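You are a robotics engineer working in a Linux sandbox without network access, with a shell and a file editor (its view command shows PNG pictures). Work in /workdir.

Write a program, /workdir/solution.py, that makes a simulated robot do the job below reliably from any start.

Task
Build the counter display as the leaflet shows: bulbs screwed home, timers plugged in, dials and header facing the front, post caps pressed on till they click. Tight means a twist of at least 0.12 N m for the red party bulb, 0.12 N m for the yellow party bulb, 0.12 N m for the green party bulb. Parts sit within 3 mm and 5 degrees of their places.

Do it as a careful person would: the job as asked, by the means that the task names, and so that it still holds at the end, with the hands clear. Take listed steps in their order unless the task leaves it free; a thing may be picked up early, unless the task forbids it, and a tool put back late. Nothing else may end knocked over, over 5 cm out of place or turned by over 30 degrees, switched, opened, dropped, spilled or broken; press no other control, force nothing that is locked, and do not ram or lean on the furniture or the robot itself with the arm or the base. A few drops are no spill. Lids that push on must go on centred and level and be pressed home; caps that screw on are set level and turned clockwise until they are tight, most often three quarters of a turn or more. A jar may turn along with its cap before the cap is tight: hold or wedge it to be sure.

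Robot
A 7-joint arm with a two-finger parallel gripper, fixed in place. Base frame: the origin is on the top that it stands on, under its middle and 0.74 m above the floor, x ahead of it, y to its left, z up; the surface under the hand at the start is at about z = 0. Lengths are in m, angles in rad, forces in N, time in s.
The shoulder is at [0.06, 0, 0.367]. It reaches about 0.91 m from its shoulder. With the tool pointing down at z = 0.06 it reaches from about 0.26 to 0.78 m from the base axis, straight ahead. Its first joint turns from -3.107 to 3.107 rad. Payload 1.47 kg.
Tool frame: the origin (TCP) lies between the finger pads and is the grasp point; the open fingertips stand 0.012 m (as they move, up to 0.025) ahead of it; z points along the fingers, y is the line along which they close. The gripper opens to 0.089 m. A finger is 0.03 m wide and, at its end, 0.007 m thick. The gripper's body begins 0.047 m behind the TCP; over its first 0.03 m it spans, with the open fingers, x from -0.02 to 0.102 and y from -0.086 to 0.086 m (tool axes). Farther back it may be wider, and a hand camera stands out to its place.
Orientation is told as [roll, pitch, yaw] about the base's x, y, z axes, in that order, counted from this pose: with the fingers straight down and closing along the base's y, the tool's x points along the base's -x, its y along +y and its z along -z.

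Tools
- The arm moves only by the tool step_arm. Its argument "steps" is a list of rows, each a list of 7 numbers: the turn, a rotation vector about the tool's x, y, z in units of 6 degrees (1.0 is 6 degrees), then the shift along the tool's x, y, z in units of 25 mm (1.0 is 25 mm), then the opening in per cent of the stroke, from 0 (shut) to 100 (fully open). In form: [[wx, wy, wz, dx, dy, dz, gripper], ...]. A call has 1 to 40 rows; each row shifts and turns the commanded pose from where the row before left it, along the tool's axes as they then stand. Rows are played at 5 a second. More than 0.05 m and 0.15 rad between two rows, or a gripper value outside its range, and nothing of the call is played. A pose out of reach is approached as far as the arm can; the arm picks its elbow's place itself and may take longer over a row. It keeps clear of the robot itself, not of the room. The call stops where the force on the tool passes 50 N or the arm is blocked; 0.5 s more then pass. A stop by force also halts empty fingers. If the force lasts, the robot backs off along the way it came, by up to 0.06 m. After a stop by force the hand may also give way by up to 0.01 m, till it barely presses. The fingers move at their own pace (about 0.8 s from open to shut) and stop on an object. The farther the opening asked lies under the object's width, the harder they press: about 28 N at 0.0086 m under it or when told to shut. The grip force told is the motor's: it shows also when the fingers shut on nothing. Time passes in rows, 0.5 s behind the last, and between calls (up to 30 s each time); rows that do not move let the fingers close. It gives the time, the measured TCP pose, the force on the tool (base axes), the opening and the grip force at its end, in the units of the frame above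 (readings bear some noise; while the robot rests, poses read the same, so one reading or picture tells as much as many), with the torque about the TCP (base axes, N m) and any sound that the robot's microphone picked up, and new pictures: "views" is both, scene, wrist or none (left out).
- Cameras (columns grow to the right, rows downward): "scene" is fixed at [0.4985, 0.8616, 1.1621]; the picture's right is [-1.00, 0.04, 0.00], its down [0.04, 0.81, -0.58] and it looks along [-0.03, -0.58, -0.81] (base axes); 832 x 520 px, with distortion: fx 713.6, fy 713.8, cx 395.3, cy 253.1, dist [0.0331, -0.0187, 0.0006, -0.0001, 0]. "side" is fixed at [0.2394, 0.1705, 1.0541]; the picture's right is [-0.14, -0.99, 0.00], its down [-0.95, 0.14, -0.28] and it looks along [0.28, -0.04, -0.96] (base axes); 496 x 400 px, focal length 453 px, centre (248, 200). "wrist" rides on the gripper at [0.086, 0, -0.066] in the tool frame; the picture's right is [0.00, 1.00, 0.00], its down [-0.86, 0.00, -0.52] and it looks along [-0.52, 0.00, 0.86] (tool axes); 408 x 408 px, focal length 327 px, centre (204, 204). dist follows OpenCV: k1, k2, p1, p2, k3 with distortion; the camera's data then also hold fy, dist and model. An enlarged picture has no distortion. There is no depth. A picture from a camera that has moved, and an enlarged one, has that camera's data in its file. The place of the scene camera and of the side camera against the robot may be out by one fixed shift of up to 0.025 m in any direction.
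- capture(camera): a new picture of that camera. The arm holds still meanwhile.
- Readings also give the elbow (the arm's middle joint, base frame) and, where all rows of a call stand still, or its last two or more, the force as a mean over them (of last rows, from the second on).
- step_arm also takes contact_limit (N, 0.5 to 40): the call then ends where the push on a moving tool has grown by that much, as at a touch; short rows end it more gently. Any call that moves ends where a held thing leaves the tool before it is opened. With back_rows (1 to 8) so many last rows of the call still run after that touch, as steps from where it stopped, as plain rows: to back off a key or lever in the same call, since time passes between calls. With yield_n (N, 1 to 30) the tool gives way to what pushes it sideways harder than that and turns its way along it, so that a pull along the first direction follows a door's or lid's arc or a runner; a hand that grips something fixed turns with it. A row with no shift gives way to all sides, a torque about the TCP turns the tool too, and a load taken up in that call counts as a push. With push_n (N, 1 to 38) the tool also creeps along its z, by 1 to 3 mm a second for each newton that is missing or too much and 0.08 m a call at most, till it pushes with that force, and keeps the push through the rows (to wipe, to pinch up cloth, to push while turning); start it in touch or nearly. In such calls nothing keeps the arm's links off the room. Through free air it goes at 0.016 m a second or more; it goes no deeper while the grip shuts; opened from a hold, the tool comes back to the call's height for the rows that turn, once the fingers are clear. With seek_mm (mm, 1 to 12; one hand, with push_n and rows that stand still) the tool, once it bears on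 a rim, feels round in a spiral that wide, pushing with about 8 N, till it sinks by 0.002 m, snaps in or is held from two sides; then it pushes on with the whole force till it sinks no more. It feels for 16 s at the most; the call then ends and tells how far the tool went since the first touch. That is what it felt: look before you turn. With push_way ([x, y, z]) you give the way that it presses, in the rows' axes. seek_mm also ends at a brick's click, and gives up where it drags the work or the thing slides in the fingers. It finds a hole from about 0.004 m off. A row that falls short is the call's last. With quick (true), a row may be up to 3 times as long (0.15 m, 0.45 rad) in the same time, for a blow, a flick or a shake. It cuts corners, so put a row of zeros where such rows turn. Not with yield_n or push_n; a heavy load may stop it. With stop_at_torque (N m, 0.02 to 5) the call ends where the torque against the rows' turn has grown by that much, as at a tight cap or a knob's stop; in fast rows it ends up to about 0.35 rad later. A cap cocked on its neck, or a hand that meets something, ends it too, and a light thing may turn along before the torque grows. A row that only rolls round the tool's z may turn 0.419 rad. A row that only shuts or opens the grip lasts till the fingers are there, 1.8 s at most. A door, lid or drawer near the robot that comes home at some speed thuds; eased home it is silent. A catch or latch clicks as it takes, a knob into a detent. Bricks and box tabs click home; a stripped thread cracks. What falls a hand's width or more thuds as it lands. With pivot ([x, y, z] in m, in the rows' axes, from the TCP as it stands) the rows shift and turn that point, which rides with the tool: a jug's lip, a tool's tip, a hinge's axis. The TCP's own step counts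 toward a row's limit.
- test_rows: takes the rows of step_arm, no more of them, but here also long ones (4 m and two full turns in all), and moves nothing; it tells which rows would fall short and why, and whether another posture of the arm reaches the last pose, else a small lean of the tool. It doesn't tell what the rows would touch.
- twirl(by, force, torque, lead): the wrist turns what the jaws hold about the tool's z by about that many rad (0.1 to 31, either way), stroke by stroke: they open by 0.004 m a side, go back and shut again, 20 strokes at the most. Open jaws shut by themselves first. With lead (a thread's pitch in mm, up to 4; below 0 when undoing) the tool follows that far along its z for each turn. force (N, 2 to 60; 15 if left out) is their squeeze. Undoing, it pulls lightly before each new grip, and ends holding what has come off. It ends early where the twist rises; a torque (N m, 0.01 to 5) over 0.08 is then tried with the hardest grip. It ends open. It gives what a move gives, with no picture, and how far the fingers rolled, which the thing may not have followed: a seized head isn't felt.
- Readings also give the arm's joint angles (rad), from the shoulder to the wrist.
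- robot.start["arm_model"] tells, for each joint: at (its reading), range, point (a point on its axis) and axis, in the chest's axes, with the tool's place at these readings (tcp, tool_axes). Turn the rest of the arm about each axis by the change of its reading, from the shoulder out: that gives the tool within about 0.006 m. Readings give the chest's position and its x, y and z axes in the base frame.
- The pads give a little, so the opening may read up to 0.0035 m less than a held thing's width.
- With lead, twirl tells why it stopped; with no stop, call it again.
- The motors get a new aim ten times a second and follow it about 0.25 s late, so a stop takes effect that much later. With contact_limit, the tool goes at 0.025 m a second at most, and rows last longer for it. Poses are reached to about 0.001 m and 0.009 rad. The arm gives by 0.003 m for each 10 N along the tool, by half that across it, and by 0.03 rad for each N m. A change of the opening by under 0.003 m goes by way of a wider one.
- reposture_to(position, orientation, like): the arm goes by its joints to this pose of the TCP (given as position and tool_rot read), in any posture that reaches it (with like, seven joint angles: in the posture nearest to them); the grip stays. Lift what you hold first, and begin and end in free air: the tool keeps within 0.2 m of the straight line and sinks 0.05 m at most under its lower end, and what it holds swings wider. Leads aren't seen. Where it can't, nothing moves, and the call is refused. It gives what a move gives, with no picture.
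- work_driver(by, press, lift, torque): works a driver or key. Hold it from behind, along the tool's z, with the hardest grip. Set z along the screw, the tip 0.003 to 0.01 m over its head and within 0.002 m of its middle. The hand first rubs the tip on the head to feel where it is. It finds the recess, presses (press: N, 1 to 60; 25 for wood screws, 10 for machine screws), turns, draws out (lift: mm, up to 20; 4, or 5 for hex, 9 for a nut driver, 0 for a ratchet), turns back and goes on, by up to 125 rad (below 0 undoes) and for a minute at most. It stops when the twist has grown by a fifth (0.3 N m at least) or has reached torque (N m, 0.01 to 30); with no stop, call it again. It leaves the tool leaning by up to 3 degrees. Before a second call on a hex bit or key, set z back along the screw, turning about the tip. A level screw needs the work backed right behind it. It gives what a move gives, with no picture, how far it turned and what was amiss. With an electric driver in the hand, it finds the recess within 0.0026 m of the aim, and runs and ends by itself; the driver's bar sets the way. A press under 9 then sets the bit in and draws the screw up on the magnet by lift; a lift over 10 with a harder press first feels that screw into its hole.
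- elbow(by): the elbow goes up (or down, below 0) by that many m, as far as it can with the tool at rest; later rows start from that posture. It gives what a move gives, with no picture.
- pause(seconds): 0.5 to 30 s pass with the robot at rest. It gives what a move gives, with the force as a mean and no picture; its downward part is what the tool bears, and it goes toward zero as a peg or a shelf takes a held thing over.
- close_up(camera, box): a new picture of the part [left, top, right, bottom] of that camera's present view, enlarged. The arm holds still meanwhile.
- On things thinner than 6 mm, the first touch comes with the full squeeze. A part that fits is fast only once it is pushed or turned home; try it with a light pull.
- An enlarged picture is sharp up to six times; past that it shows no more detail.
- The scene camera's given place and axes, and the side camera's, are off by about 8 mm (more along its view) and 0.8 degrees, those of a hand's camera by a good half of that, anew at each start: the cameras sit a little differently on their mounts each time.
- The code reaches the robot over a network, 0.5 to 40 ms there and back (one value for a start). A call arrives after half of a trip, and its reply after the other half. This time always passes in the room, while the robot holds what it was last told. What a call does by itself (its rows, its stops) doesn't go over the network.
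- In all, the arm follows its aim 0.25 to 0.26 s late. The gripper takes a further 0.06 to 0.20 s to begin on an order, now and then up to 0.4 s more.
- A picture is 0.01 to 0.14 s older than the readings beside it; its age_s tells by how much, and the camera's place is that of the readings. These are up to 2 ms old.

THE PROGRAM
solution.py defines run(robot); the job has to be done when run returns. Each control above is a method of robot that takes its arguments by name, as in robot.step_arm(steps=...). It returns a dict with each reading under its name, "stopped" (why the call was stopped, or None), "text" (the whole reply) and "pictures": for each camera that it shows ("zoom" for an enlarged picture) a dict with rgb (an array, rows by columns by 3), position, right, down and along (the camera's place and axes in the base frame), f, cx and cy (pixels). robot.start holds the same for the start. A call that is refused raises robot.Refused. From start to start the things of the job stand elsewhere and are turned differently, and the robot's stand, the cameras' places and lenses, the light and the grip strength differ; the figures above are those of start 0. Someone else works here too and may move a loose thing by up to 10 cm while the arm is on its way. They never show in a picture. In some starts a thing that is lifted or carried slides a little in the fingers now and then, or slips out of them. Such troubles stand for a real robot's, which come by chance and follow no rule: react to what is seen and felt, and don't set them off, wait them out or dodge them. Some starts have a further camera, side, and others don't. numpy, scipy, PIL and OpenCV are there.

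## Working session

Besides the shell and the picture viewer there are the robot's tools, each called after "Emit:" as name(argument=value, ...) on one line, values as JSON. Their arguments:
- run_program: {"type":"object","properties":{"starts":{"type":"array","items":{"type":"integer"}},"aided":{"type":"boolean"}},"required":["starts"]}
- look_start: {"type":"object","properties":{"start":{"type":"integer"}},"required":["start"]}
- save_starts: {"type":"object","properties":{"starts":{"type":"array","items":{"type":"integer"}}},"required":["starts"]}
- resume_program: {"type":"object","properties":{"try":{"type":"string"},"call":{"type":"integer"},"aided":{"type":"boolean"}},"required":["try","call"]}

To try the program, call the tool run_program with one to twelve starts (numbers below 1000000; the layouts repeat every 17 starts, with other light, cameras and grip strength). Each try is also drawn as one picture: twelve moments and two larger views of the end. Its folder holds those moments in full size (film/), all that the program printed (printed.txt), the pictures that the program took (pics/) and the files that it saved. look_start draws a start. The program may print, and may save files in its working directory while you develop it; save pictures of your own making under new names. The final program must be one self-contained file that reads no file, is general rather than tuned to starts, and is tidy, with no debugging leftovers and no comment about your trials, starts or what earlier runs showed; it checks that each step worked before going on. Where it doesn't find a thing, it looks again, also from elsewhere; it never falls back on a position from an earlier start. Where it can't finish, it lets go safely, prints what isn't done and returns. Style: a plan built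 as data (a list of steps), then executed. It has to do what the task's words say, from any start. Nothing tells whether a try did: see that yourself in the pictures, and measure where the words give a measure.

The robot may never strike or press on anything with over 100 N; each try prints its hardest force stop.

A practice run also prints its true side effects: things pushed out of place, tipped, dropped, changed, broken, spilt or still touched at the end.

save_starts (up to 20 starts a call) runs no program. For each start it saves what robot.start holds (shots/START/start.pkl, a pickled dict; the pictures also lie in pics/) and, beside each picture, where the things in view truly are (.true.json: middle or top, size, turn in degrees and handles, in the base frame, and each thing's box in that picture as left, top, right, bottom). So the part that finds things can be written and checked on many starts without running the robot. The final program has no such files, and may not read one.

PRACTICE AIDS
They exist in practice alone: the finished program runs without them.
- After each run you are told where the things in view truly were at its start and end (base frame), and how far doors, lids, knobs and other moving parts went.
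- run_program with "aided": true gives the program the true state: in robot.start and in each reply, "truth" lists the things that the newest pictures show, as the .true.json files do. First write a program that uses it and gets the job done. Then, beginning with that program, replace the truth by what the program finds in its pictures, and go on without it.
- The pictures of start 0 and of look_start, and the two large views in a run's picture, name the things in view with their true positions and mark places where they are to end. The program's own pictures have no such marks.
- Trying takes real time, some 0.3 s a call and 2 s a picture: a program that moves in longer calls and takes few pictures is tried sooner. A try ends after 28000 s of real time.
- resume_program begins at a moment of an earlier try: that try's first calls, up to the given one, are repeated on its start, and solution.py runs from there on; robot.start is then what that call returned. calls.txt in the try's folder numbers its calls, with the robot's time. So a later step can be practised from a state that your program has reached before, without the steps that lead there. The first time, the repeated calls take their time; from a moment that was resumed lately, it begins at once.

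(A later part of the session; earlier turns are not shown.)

View /tmp/m.png

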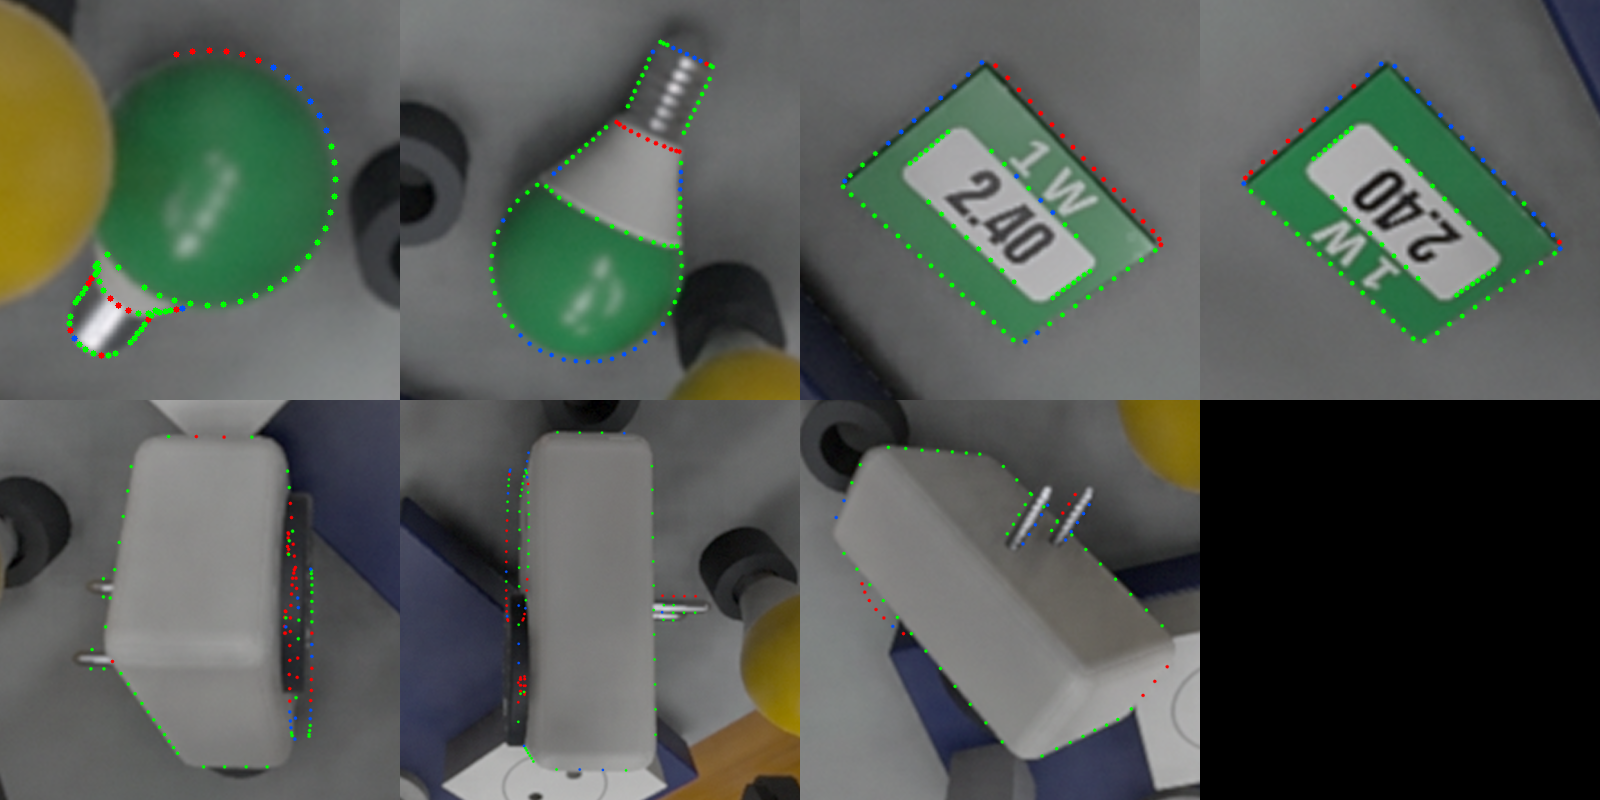

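```bash
cd /workdir; wc -l dev/src/*.py dev/aid.py; cat dev/src/00_head.py dev/src/10_kin.py dev/src/20_arm.py dev/src/30_vision.py
```

```text
    94 dev/src/00_head.py
   149 dev/src/10_kin.py
   106 dev/src/20_arm.py
   280 dev/src/30_vision.py
   108 dev/src/40_kit.py
   330 dev/src/50_parts.py
   178 dev/src/60_cell.py
   382 dev/src/70_eyes.py
   393 dev/src/80_build.py
    48 dev/src/90_main.py
   150 dev/aid.py
  2218 total
"""Builds the counter display: bulbs, timers, tickets, posts, header and caps.

The kit frame has its origin on the table under the plinth's middle, x to the right as seen from the front,
y to the back and z up.  Poses are 4 x 4 matrices; lengths are in m, angles in rad, forces in N.
"""
import contextlib
import itertools
from dataclasses import dataclass

import cv2
import numpy as np
from numpy.linalg import inv, norm
from scipy.ndimage import gaussian_filter1d
from scipy.spatial.transform import Rotation

DEG = np.pi / 180
X, Y, Z = np.eye(3)


class Trouble(Exception):
    """A step did not work out; it may be tried again."""


class Lost(Trouble):
    """The part has left the fingers."""


# ---------------------------------------------------------------- poses

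def pose(shift=(0, 0, 0), turn=(0, 0, 0)):
    T = np.eye(4)
    T[:3, :3] = Rotation.from_rotvec(turn).as_matrix()
    T[:3, 3] = shift
    return T


def spin(axis, angle):
    return pose(turn=np.multiply(axis, angle))


def turn_of(T):
    return Rotation.from_matrix(T[..., :3, :3]).as_rotvec()


def apply(T, points):
    return np.asarray(points) @ T[:3, :3].T + T[:3, 3]


def unit(v):
    return v / np.maximum(norm(v, axis=-1, keepdims=True), 1e-12)


def raised(T, height):
    return pose(height * Z) @ T


def between(A, B, share):
    T = A @ pose(turn=share * turn_of(inv(A) @ B))
    T[:3, 3] = A[:3, 3] + share * (B[:3, 3] - A[:3, 3])
    return T


def apart(A, B):
    """Distance and angle between two poses."""
    return norm(A[:3, 3] - B[:3, 3]), norm(turn_of(inv(A) @ B))


def is_near(A, B, distance, angle):
    return np.less(apart(A, B), (distance, angle)).all()


def tilt_of(T):
    return np.arccos(np.clip(T[..., 2, 2], -1, 1))


def azimuth(v):
    return np.arctan2(v[1], v[0])


def wrap(angle):
    return (angle + np.pi) % (2 * np.pi) - np.pi


DOWN = spin(Y, np.pi)


def hand_pose(at, side, lean=0.0):
    """Fingers down at a point, the camera towards the azimuth `side`.

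    A positive lean turns the hand about its closing line so that the camera rises.
    """
    return pose(at, (side + np.pi) * Z) @ DOWN @ spin(Y, lean)


# ---------------------------------------------------------------- the robot's body and what it must keep clear of

STROKE = 0.089
CAMERA_IN_TOOL = pose((0.0863, 0, -0.0668)) @ spin(Y, -31.12 * DEG) @ spin(Z, np.pi / 2)


def tip_reach(gap):
    """How far the fingertips stand ahead of the tool's origin at this opening."""
    return np.sqrt(0.055 ** 2 - (gap / 2 - 0.009) ** 2) - 0.030


def grid(xs, ys, zs, radius):
    return [(*centre, radius) for centre in itertools.product(xs, ys, zs)]


def finger_balls(gap):
    tip, half = tip_reach(gap), gap / 2
    return np.array(
        grid((-0.012, -0.004, 0.004, 0.012), (-half - 0.004, half + 0.004), tip - np.arange(0.004, 0.04, 0.007), 0.004)
        + grid((-0.007, 0.007), (-half - 0.011, half + 0.011), (tip - 0.046,), 0.009)
        + grid((-0.004, 0.004), (-half - 0.024, half + 0.024), (tip - 0.061,), 0.011)
        + grid((0,), (-0.052 - half / 2, 0.052 + half / 2), (-0.066,), 0.013))


PALM_BALLS = np.array(
    grid((0,), (-0.033, -0.011, 0.011, 0.033), (-0.068,), 0.023)
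    + grid((0,), (-0.025, 0, 0.025), (-0.095, -0.122), 0.033)
    + grid((-0.040,), (-0.008, 0.008), (-0.085, -0.105), 0.019)
    + [(0.093, 0, -0.079, 0.022), (0.072, 0, -0.102, 0.010), (0.056, 0, -0.114, 0.010),
       (0, 0, -0.160, 0.045), (0, 0, -0.200, 0.047), (0, 0, -0.247, 0.055)])


def hand_balls(gap):
    """The hand as balls (x, y, z, radius) in the tool frame."""
    return np.vstack([finger_balls(gap), PALM_BALLS])


def finger_blocks(gap):
    """The fingers as they hide things from the hand camera."""
    tip = tip_reach(gap)
    return [block((0, side * (gap / 2 + out), tip - back), half) for side in (-1, 1) for out, back, half in (
        (0.004, 0.020, (0.0165, 0.0045, 0.021)), (0.012, 0.040, (0.012, 0.009, 0.017)),
        (0.030, 0.070, (0.018, 0.026, 0.020)))]


def block(centre, half, rounding=0.0):
    """A box with rounded edges; `half` does not include the rounding."""
    return pose(centre), np.array(half, float), rounding


def moved(T, blocks):
    return [(T @ B, half, rounding) for B, half, rounding in blocks]


def clearance(centres, radii, blocks):
    """The least gap between balls (..., n, 3) and blocks."""
    least = np.full(centres.shape[:-2], 1.0)
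    for B, half, rounding in blocks:
        out = np.abs((centres - B[:3, 3]) @ B[:3, :3]) - half
        gaps = norm(np.maximum(out, 0), axis=-1) + np.minimum(out.max(-1), 0) - rounding - radii
        least = np.minimum(least, gaps.min(-1))
    return least


def carried(poses, balls):
    return np.einsum('nij,kj->nki', poses[:, :3, :3], balls[:, :3]) + poses[:, None, :3, 3]


STAND = [block((0, 0.047, 0.085), (0.14, 0.173, 0.015)), block((-0.11, 0.175, 0.7), (0, 0, 0.6), 0.04),
         block((0.06, 0, 0.23), (0, 0, 0.13), 0.06)]


class Chain:
    """Kinematics of the arm, for many postures at a time."""

    def __init__(self, start):
        model, chest = start['arm_model'], np.array(start['chest position'])
        self.at = np.array(model['at'])
        self.low, self.high = np.array(model['range']).T
        self.points = np.array(model['point']) + chest
        self.axes = unit(np.array(model['axis']))
        self.tool = np.eye(4)
        self.tool[:3, :3] = Rotation.from_matrix(np.array(model['tool_axes']).T).as_matrix()
        self.tool[:3, 3] = np.array(model['tcp']) + chest
        self.shoulder = self.points[1]

    def forward(self, q):
        """Tool poses, and a point on each joint's axis with its direction."""
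        T = np.tile(np.eye(4), (len(q), 1, 1))
        points, axes = np.zeros((2, len(q), 7, 3))
        for i, (point, axis) in enumerate(zip(self.points, self.axes)):
            points[:, i] = T[:, :3, :3] @ point + T[:, :3, 3]
            axes[:, i] = T[:, :3, :3] @ axis
            K, angle = np.cross(np.eye(3), axis), (q[:, i] - self.at[i])[:, None, None]
            T[:, :3, :3] = T[:, :3, :3] @ (np.eye(3) + np.sin(angle) * K + (1 - np.cos(angle)) * (K @ K))
            T[:, :3, 3] = points[:, i] - T[:, :3, :3] @ point
        return T @ self.tool, points, axes

    def solve(self, goals, q=None):
        """Postures for the goal poses with the elbow up, or else near the given ones; and which were reached.

        The elbow may be folded a little past its end: in a straight move the arm makes up for that by swinging it out.
        """
        fresh = q is None
        if fresh:
            q = np.tile((0, 0, 0, 2.0, 0, 1.1, 0), (len(goals), 1))
            wrists = goals[:, :3, 3] - 0.27 * goals[:, :3, 2] - self.shoulder
            q[:, 0] = np.arctan2(wrists[:, 1], wrists[:, 0])
            across = self.forward(q)[0][:, :3, :3].transpose(0, 2, 1) @ goals[:, :3, 0, None]
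            q[:, 6] = np.arctan2(across[:, 1, 0], across[:, 0, 0])
        q = np.array(q, float)
        for step in range(30):
            easing = fresh and step < 15
            T, points, axes = self.forward(q)
            turn = Rotation.from_matrix(goals[:, :3, :3] @ T[:, :3, :3].transpose(0, 2, 1)).as_rotvec()
            error = np.hstack([goals[:, :3, 3] - T[:, :3, 3], 0.3 * turn])
            reached = norm(error, axis=1) < 1e-4
            if reached.all() and not easing:
                break
            J = np.concatenate([np.cross(axes, T[:, None, :3, 3] - points), 0.3 * axes], axis=2).transpose(0, 2, 1)
            wish = -easing * q * (0, 0, 0.3, 0, 0.1, 0, 0)
            rest = np.linalg.solve(J @ J.transpose(0, 2, 1) + 1e-4 * np.eye(6), error[..., None] - J @ wish[..., None])
            change = wish + (J.transpose(0, 2, 1) @ rest)[..., 0]
            q += change / np.maximum(np.abs(change).max(1, keepdims=True) / 0.4, 1)
            q[:, :6] = np.clip(q[:, :6], self.low[:6], self.high[:6] + (0, 0, 0, 0.06, 0, 0))
            if fresh:
                q[:, 4] = np.clip(q[:, 4], -1.5, 1.5)
            if easing:
                q[:, 6] = wrap(q[:, 6])
        return q, reached & (np.abs(q[:, 6]) < self.high[6])

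    def body(self, q, balls):
        """Centres and radii of the balls that stand for the forearm and for what the tool carries."""
        T, points, axes = self.forward(q)
        forearm = points[:, 5, None] - axes[:, 4, None] * np.arange(0, 0.31, 0.06)[:, None]
        centres = np.concatenate([forearm, points[:, 3, None], carried(T, balls)], axis=1)
        return centres, np.r_[np.full(7, 0.06), balls[:, 3]]

    def awkwardness(self, q):
        """Grows near the joints' ends, with the elbow or forearm turned out and with the arm or the wrist straight."""
        wrist = self.forward(q)[1][:, 5]
        span = norm(self.points[3] - self.shoulder) + norm(self.points[5] - self.points[3])
        stretch = np.maximum(norm(wrist - self.shoulder, axis=1) - span + 0.03, 0) / 0.03
        folded = np.maximum(q[:, 3] - self.high[3] + 0.2, 0) / 0.2
        rolled = np.maximum(np.abs(q[:, 6]) - 0.8 * self.high[6], 0) / (0.2 * self.high[6])
        straight = np.maximum(0.25 - np.abs(q[:, 5]), 0) / 0.25
        return 2 * stretch ** 2 + folded ** 2 + 2 * rolled ** 2 + straight ** 2 + 0.2 * q[:, 2] ** 2 + 0.1 * q[:, 4] ** 2


# ---------------------------------------------------------------- moving the arm

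NO_LOAD = np.zeros((0, 4))


class Arm:
    """Drives the robot and keeps its latest readings."""

    def __init__(self, robot):
        self.robot = robot
        self.chain = Chain(robot.start)
        self.opening = STROKE
        self.load = NO_LOAD
        self.width = 0.0
        self.clicked = False
        self.note(robot.start)

    def note(self, reply):
        self.tool = pose(reply['position'], Rotation.from_euler('xyz', reply['tool_rot']).as_rotvec()) @ DOWN
        self.q = np.array(reply['joint angles'])
        self.gap = reply['finger_gap']
        self.force = np.array(reply.get('mean force', reply['force']))
        self.twist = reply['ft_torque'][2]
        self.stopped = reply['stopped']
        self.clicked |= any(sound in str(reply.get('heard')) for sound in ('snap', 'click'))
        if self.gap < 0.55 * self.width:
            raise Lost('the part has left the fingers')

    def balls(self):
        return np.vstack([hand_balls(max(self.gap, self.opening)), self.load])

    def rows(self, goals, pace=0.04, turn=0.13):
        """Rows that lead from the present pose through the goals, with at most `pace` and `turn` a row."""
        rows, here = [], self.tool
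        for goal in goals:
            distance, angle = apart(here, goal)
            count, start = max(1, int(np.ceil(max(distance / pace, angle / turn)))), here
            for i in range(count):
                there = between(start, goal, (i + 1) / count)
                step, here = inv(here) @ there, there
                rows.append([*(turn_of(step) / (6 * DEG)).tolist(), *(step[:3, 3] / 0.025).tolist(), self.per_cent()])
        return rows

    def per_cent(self):
        return float(np.clip(100 * self.opening / STROKE, 0, 100))

    def still(self, count=1):
        return [[0, 0, 0, 0, 0, 0, self.per_cent()]] * count

    def roll(self, angle, pace):
        """Rows that turn the hand about its own axis."""
        count = int(np.ceil(abs(angle) / pace))
        return [[0, 0, angle / count / (6 * DEG), 0, 0, 0, self.per_cent()]] * count

    def play(self, rows, **options):
        """Plays rows; True if they ran to their end."""
        for first in range(0, len(rows), 40):
            self.note(self.robot.step_arm(steps=rows[first:first + 40], **options))
            if self.stopped:
                return False
        return True

    def move(self, *goals, pace=0.04, turn=0.13, **options):
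        return self.play(self.rows(goals, pace, turn), **options)

    def glide(self, *goals, pace=0.03):
        """A move through free air."""
        if not self.move(*goals, pace=pace):
            raise Trouble(f'the arm was stopped on its way: {self.stopped}')

    def can_reach(self, goal):
        text = self.robot.test_rows(steps=self.rows([goal], 4, 4))['text']
        return 'every row is in reach' in text or 'another posture of the arm reaches' in text

    def set_opening(self, opening):
        self.opening, self.width = opening, 0.0
        self.play(self.still())

    def picture(self, box=None):
        """A picture of the hand camera.  Its place also gives the tool's pose, more exactly than the readings do."""
        if box is None:
            picture = self.robot.capture(camera='wrist')['pictures']['wrist']
        else:
            picture = self.robot.close_up(camera='wrist', box=box)['pictures']['zoom']
        self.tool = camera_pose(picture) @ inv(CAMERA_IN_TOOL)
        return picture

    def reposture(self, q):
        """Goes to a posture by the joints; False if the robot refuses to."""
        goal = self.chain.forward(q[None])[0][0]
        orientation = Rotation.from_matrix((goal @ DOWN)[:3, :3]).as_euler('xyz')
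        try:
            self.note(self.robot.reposture_to(position=goal[:3, 3].tolist(), orientation=orientation.tolist(),
                                              like=q.tolist()))
        except self.robot.Refused:
            return False
        if self.stopped:
            raise Trouble(f'the arm was stopped on its way: {self.stopped}')
        return True


def camera_pose(picture):
    axes = np.array([picture['right'], picture['down'], picture['along']]).T
    return pose(picture['position'], Rotation.from_matrix(axes).as_rotvec())


# ---------------------------------------------------------------- fitting shapes to pictures

BRIGHT = np.ones(3) / 3


class View:
    """A picture, its camera, and the blocks that may stand between the camera and what it looks at."""

    def __init__(self, picture, mount=np.eye(4), balance=1.0):
        self.rgb = (picture['rgb'] * balance).astype(np.float32)
        self.size = np.array(self.rgb.shape[1::-1])
        self.given = camera_pose(picture)
        self.pose = self.given @ mount
        self.focal = np.array([picture['f'], picture.get('fy', picture['f'])])
        self.centre = np.array([picture['cx'], picture['cy']]) - 0.5
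        self.bend = np.array(picture.get('dist', (0.0, 0.0)))[:2]
        self.screens = []

    def pixels(self, points):
        """Where points given in the camera's frame show."""
        flat = points[..., :2] / np.maximum(points[..., 2:], 1e-3)
        r2 = np.minimum((flat * flat).sum(-1, keepdims=True), 1)
        return self.centre + self.focal * flat * (1 + self.bend[0] * r2 + self.bend[1] * r2 * r2)

    def project(self, points):
        return self.pixels(apply(inv(self.pose), points))

    def on_level(self, pixels, height):
        """The points at that height which show at the pixels."""
        flat = (np.asarray(pixels) - self.centre) / self.focal
        r2 = (flat * flat).sum(-1, keepdims=True)
        rays = np.concatenate([flat / (1 + self.bend[0] * r2 + self.bend[1] * r2 * r2), np.ones_like(r2)], axis=-1)
        eye, rays = self.pose[:3, 3], rays @ self.pose[:3, :3].T
        return eye + rays * (height - eye[2]) / np.minimum(rays[..., 2:], -1e-3)

    def inside(self, pixels, border=1):
        return ((pixels >= border) & (pixels <= self.size - 1 - border)).all(-1)

    def colours(self, pixels):
        flat = pixels.reshape(len(pixels), -1, 2).astype(np.float32)
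        found = cv2.remap(self.rgb, flat, None, cv2.INTER_LINEAR, borderMode=cv2.BORDER_REPLICATE)
        return found.reshape(*pixels.shape[:-1], 3)

    def look_up(self, image, points):
        """Values of a one-channel image at points of the base frame; 0 outside the picture."""
        pixels = self.project(points)
        column, row = np.moveaxis(np.clip(np.rint(pixels), 0, self.size - 1).astype(int), -1, 0)
        return image[row, column] * self.inside(pixels)

    def sees(self, points):
        return self.inside(self.project(points), 3) & ~screened(self.pose[:3, 3], points, self.screens)

    def box_around(self, points, border=6):
        """A box for close_up that holds the points."""
        pixels = self.project(points)
        low, high = pixels.min(0) - border, pixels.max(0) + border
        half = np.minimum(self.size * max(((high - low) / self.size).max(), 1 / 6), self.size) / 2
        middle = np.clip((low + high) / 2, half, self.size - half)
        return np.rint(np.r_[middle - half, middle + half]).astype(int).tolist()


def screened(eye, points, blocks):
    """Which of the points are hidden from the eye by a block."""
    if not blocks:
        return np.zeros(len(points), bool)
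    poses, halves, roundings = map(np.array, zip(*blocks))
    origins, ways = (eye - poses[:, None, :3, 3]) @ poses[:, :3, :3], (points - eye) @ poses[:, :3, :3]
    ways[np.abs(ways) < 1e-9] = 1e-9
    middle, half = -origins / ways, (halves + roundings[:, None])[:, None] / np.abs(ways)
    end = 1 - 0.002 / norm(points - eye, axis=1)
    return (np.maximum((middle - half).max(2), 0) < np.minimum((middle + half).min(2), end)).any(0)


def meeting(views, pixels, near):
    """The point that shows at these pixels of the views; as far as they leave that open, it keeps near a given one."""
    normal, known = 0.01 * np.eye(3), 0.01 * near
    for view, pixel in zip(views, pixels):
        eye = view.pose[:3, 3]
        way = unit(view.on_level(pixel, 0) - eye)
        across = np.eye(3) - np.outer(way, way)
        normal, known = normal + across, known + across @ eye
    return np.linalg.solve(normal, known)


# An edge is a row of 13 numbers: a point, the edge's direction there, a direction that leads out of the shape, the
# mix of red, green and blue that is stronger inside than outside, and 1 if that mix may just as well be weaker.
NO_EDGES = np.zeros((0, 13))


def edges(points, along, outward, mix, either=0):
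    count = len(points)
    return np.hstack([np.broadcast_to(part, (count, width))
                      for part, width in ((points, 3), (along, 3), (outward, 3), (mix, 3), (either, 1))])


def line(a, b, outward, mix, count, trim=0.12, either=0):
    a, b = np.array(a, float), np.array(b, float)
    return edges(a + np.linspace(trim, 1 - trim, count)[:, None] * (b - a), unit(b - a), outward, mix, either)


def ring(centre, radius, mix, count, normal=Z, either=0):
    first = unit(np.cross(normal, X if abs(normal[0]) < 0.9 else Y))
    angles = np.arange(count)[:, None] * 2 * np.pi / count
    outward = np.cos(angles) * first + np.sin(angles) * np.cross(normal, first)
    return edges(np.add(centre, radius * outward), np.cross(normal, outward), outward, mix, either)


def frame(centre, half_x, half_y, mix, count, trim=0.15):
    """The four sides of a level rectangle."""
    return np.vstack([line(np.add(centre, out - along), np.add(centre, out + along), unit(out), mix, count, trim)
                      for out, along in ((half_x * X, half_y * Y), (-half_x * X, half_y * Y),
                                         (half_y * Y, half_x * X), (-half_y * Y, half_x * X))])


def skyline(rim, eye):
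    """Those edges of a top face whose side wall is turned away from the eye."""
    return rim[((rim[:, :3] - eye) * rim[:, 6:9]).sum(1) > -0.01]


def near_side(rim, eye):
    return rim[(unit(eye - rim[:, :3]) * rim[:, 6:9]).sum(1) > 0.1]


def ball_outline(centre, radius, eye, mix, count):
    way, distance = unit(eye - centre), norm(eye - centre)
    return ring(centre + way * radius ** 2 / distance, radius * np.sqrt(1 - (radius / distance) ** 2), mix, count, way)


def cone_outline(foot, head, eye, mix, count, either=0):
    """The two flanks of a cone round the z axis, given by its height and radius at either end."""
    (z0, r0), (z1, r1) = foot, head
    slope = (r1 - r0) / (z1 - z0)
    share = (r0 + slope * (eye[2] - z0)) / max(norm(eye[:2]), 1e-6)
    if abs(share) >= 1:
        return NO_EDGES
    sides = [apply(spin(Z, azimuth(eye) + way * np.arccos(share)), X) for way in (-1, 1)]
    return np.vstack([line(r0 * side + z0 * Z, r1 * side + z1 * Z, side - slope * Z, mix, count, either=either)
                      for side in sides])


def placed(T, shape):
    return np.hstack([apply(T, shape[:, :3]), shape[:, 3:6] @ T[:3, :3].T, shape[:, 6:9] @ T[:3, :3].T, shape[:, 9:]])


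def box_outline(centre, half, eye, mix, spacing, rounding=0.0, either=0):
    """The silhouette of a box; `half` includes the rounding."""
    found, axes, half = [NO_EDGES], np.eye(3), np.array(half, float)
    for i, j, k in ((0, 1, 2), (1, 2, 0), (2, 0, 1)):
        for a, b in itertools.product((-1, 1), repeat=2):
            corner = np.add(centre, a * (half[j] - rounding) * axes[j] + b * (half[k] - rounding) * axes[k])
            way = eye - corner
            if (a * way[j] > rounding) != (b * way[k] > rounding):
                outward = unit(np.cross(axes[i], way))
                outward *= np.sign(outward @ (a * axes[j] + b * axes[k]))
                middle, reach = corner + rounding * outward, (half[i] - rounding) * axes[i]
                count = int(np.clip(2 * half[i] / spacing, 2, 24))
                found.append(line(middle - reach, middle + reach, outward, mix, count, max(0.3 / count, 0.04), either))
    return np.vstack(found)


def edge_pixels(view, shape, T):
    """Pixels of the edges of a shape that stands at T in the camera's frame, and their outward normals."""
    at = view.pixels(apply(T, shape[:, :3]))
    along = view.pixels(apply(T, shape[:, :3] + 1e-4 * shape[:, 3:6])) - at
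    outward = view.pixels(apply(T, shape[:, :3] + 1e-4 * shape[:, 6:9])) - at
    normals = unit(along[:, ::-1] * (1, -1))
    return at, normals * np.sign((normals * outward).sum(1))[:, None]


def contrasts(view, shape, at, normals, reach):
    """How strong an edge of the right kind is at each offset along the normals."""
    step = max(0.5, reach / 16)
    count = int(np.ceil(reach / step)) + 4
    offsets = np.arange(-count, count + 1) * step
    spots = at[:, None, None] + offsets[:, None, None] * normals[:, None, None] \
        + np.array([-1.2, 0, 1.2])[:, None] * (normals[:, ::-1] * (1, -1))[:, None, None]
    colours = view.colours(spots).mean(2)
    slope = -gaussian_filter1d(np.einsum('nkc,nc->nk', colours, shape[:, 9:12]), 1.6, axis=1, order=1) / step
    slope = np.where(shape[:, 12:] > 0, np.abs(slope), slope) * view.inside(spots[:, :, 1])
    level = 12 + colours.mean((1, 2))[:, None]
    return offsets[3:-3], (slope * max(1, step) / level)[:, 3:-3]


def best_shift(view, shape, at, normals, reach, steps=14):
    """The shift of the whole outline, in pixels, that lays it best on the picture's edges, and how well."""
    step = max(1.0, reach / steps)
    span = np.arange(-reach, reach + step / 2, step)
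    shifts = np.stack(np.meshgrid(span, span), -1).reshape(-1, 2)
    spots, across = at[:, None] + shifts, (1.0 + step / 2) * normals[:, None]
    inner, outer = view.colours(spots - across), view.colours(spots + across)
    step_down = np.einsum('nkc,nc->nk', inner - outer, shape[:, 9:12]) / (12 + (inner + outer).mean(-1) / 2)
    step_down = np.where(shape[:, 12:] > 0, np.abs(step_down), step_down) * view.inside(spots)
    scores = np.clip(step_down, -0.1, 0.25).mean(0)
    return shifts[scores.argmax()], scores.max()


def match_edges(view, outline, T, reach, slide=0.0):
    """Visible edge points of a shape at T in the camera's frame, their matches in the picture, and which are good."""
    shape = outline(inv(T)[:3, 3])
    shape = shape[view.sees(apply(view.pose @ T, shape[:, :3]))]
    if len(shape) < 4:
        return np.zeros((0, 3)), np.zeros((0, 2)), np.zeros((0, 2)), np.zeros(0, bool)
    at, normals = edge_pixels(view, shape, T)
    scale = view.focal[0] / np.median(apply(T, shape[:, :3])[:, 2])
    if slide:
        at = at + best_shift(view, shape, at, normals, slide * scale)[0]
    offsets, strength = contrasts(view, shape, at, normals, max(1.5, reach * scale))
    peaks = (strength[:, 1:-1] >= strength[:, :-2]) & (strength[:, 1:-1] >= strength[:, 2:])
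    best = (strength[:, 1:-1] * peaks * (1 - 0.5 * (offsets[1:-1] / offsets[-1]) ** 2)).argmax(1)
    rows = np.arange(len(best))
    before, top, after = (strength[rows, best + i] for i in range(3))
    fraction = np.clip(0.5 * (before - after) / np.minimum(before - 2 * top + after, -1e-9), -0.5, 0.5)
    offset = offsets[best + 1] + fraction * (offsets[1] - offsets[0])
    return shape[:, :3], at + offset[:, None] * normals, normals, peaks[rows, best] & (top > 0.015)


@dataclass
class Fit:
    """Fitted parameters, the number of edges in view, and how many of them the pictures bear out."""
    values: np.ndarray
    tried: int
    count: int

    @property
    def support(self):
        return self.count / max(self.tried, 1)

    @property
    def merit(self):
        return self.count * self.support


def fit(terms, spread, reaches, slide=0.0):
    """Parameters, starting from zero with the given spread, that lay outlines on pictures.

    A term is a view, an outline, and a function from the parameters to the shape's pose in that camera's frame.
    """
    spread = np.array(spread, float)
    values, tweak = np.zeros(len(spread)), np.eye(len(spread)) * 1e-6
    for turn, reach in enumerate(reaches):
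        matches = [match_edges(view, outline, place(values), reach, slide if turn == 0 else 0)
                   for view, outline, place in terms]
        good = np.concatenate([match[3] for match in matches])
        metres = np.concatenate([apply(place(values), match[0])[:, 2] / view.focal[0]
                                 for (view, _, place), match in zip(terms, matches)])
        noise = np.hypot(0.3, 6e-5 / metres)

        def misses(trial):
            return np.concatenate([((view.pixels(apply(place(trial), points)) - found) * normals).sum(1)
                                   for (view, _, place), (points, found, normals, _) in zip(terms, matches)])

        miss = misses(values)
        slopes = np.array([misses(values + change) - miss for change in tweak]).T * 1e6
        step = np.zeros(len(spread))
        for softness in ((8, 3, 1, 1) if turn == 0 and slide else (2, 1, 1, 1)):
            weights = good / noise ** 2 / (1 + ((miss + slopes @ step) / softness / (noise + 0.2 * reach / metres)) ** 2)
            normal = (slopes.T * weights) @ slopes + np.diag(spread ** -2)
            step = -np.linalg.solve(normal, (slopes.T * weights) @ miss + values / spread ** 2)
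        values = values + step
    close = good & (np.abs(miss + slopes @ step) < 3 * noise)
    return Fit(values, len(close), int(close.sum()))


def nudge(values):
    return pose(values[:3], values[3:6])


def fit_pose(views, outline, guess, shift, turn, reaches, slide=0.0, pivot=None):
    """The pose near the guess that fits the views; `shift` and `turn` are its spreads in the pivot's frame."""
    pivot = guess if pivot is None else pivot
    rest = inv(pivot) @ guess
    terms = [(view, outline, lambda values, seen=inv(view.pose) @ pivot: seen @ nudge(values) @ rest) for view in views]
    result = fit(terms, np.r_[np.broadcast_to(shift, 3), np.broadcast_to(turn, 3)], reaches, slide)
    return pivot @ nudge(result.values) @ rest, result


def ramp(values, low, high):
    return np.clip((values - low) / (high - low), 0, 1)
```

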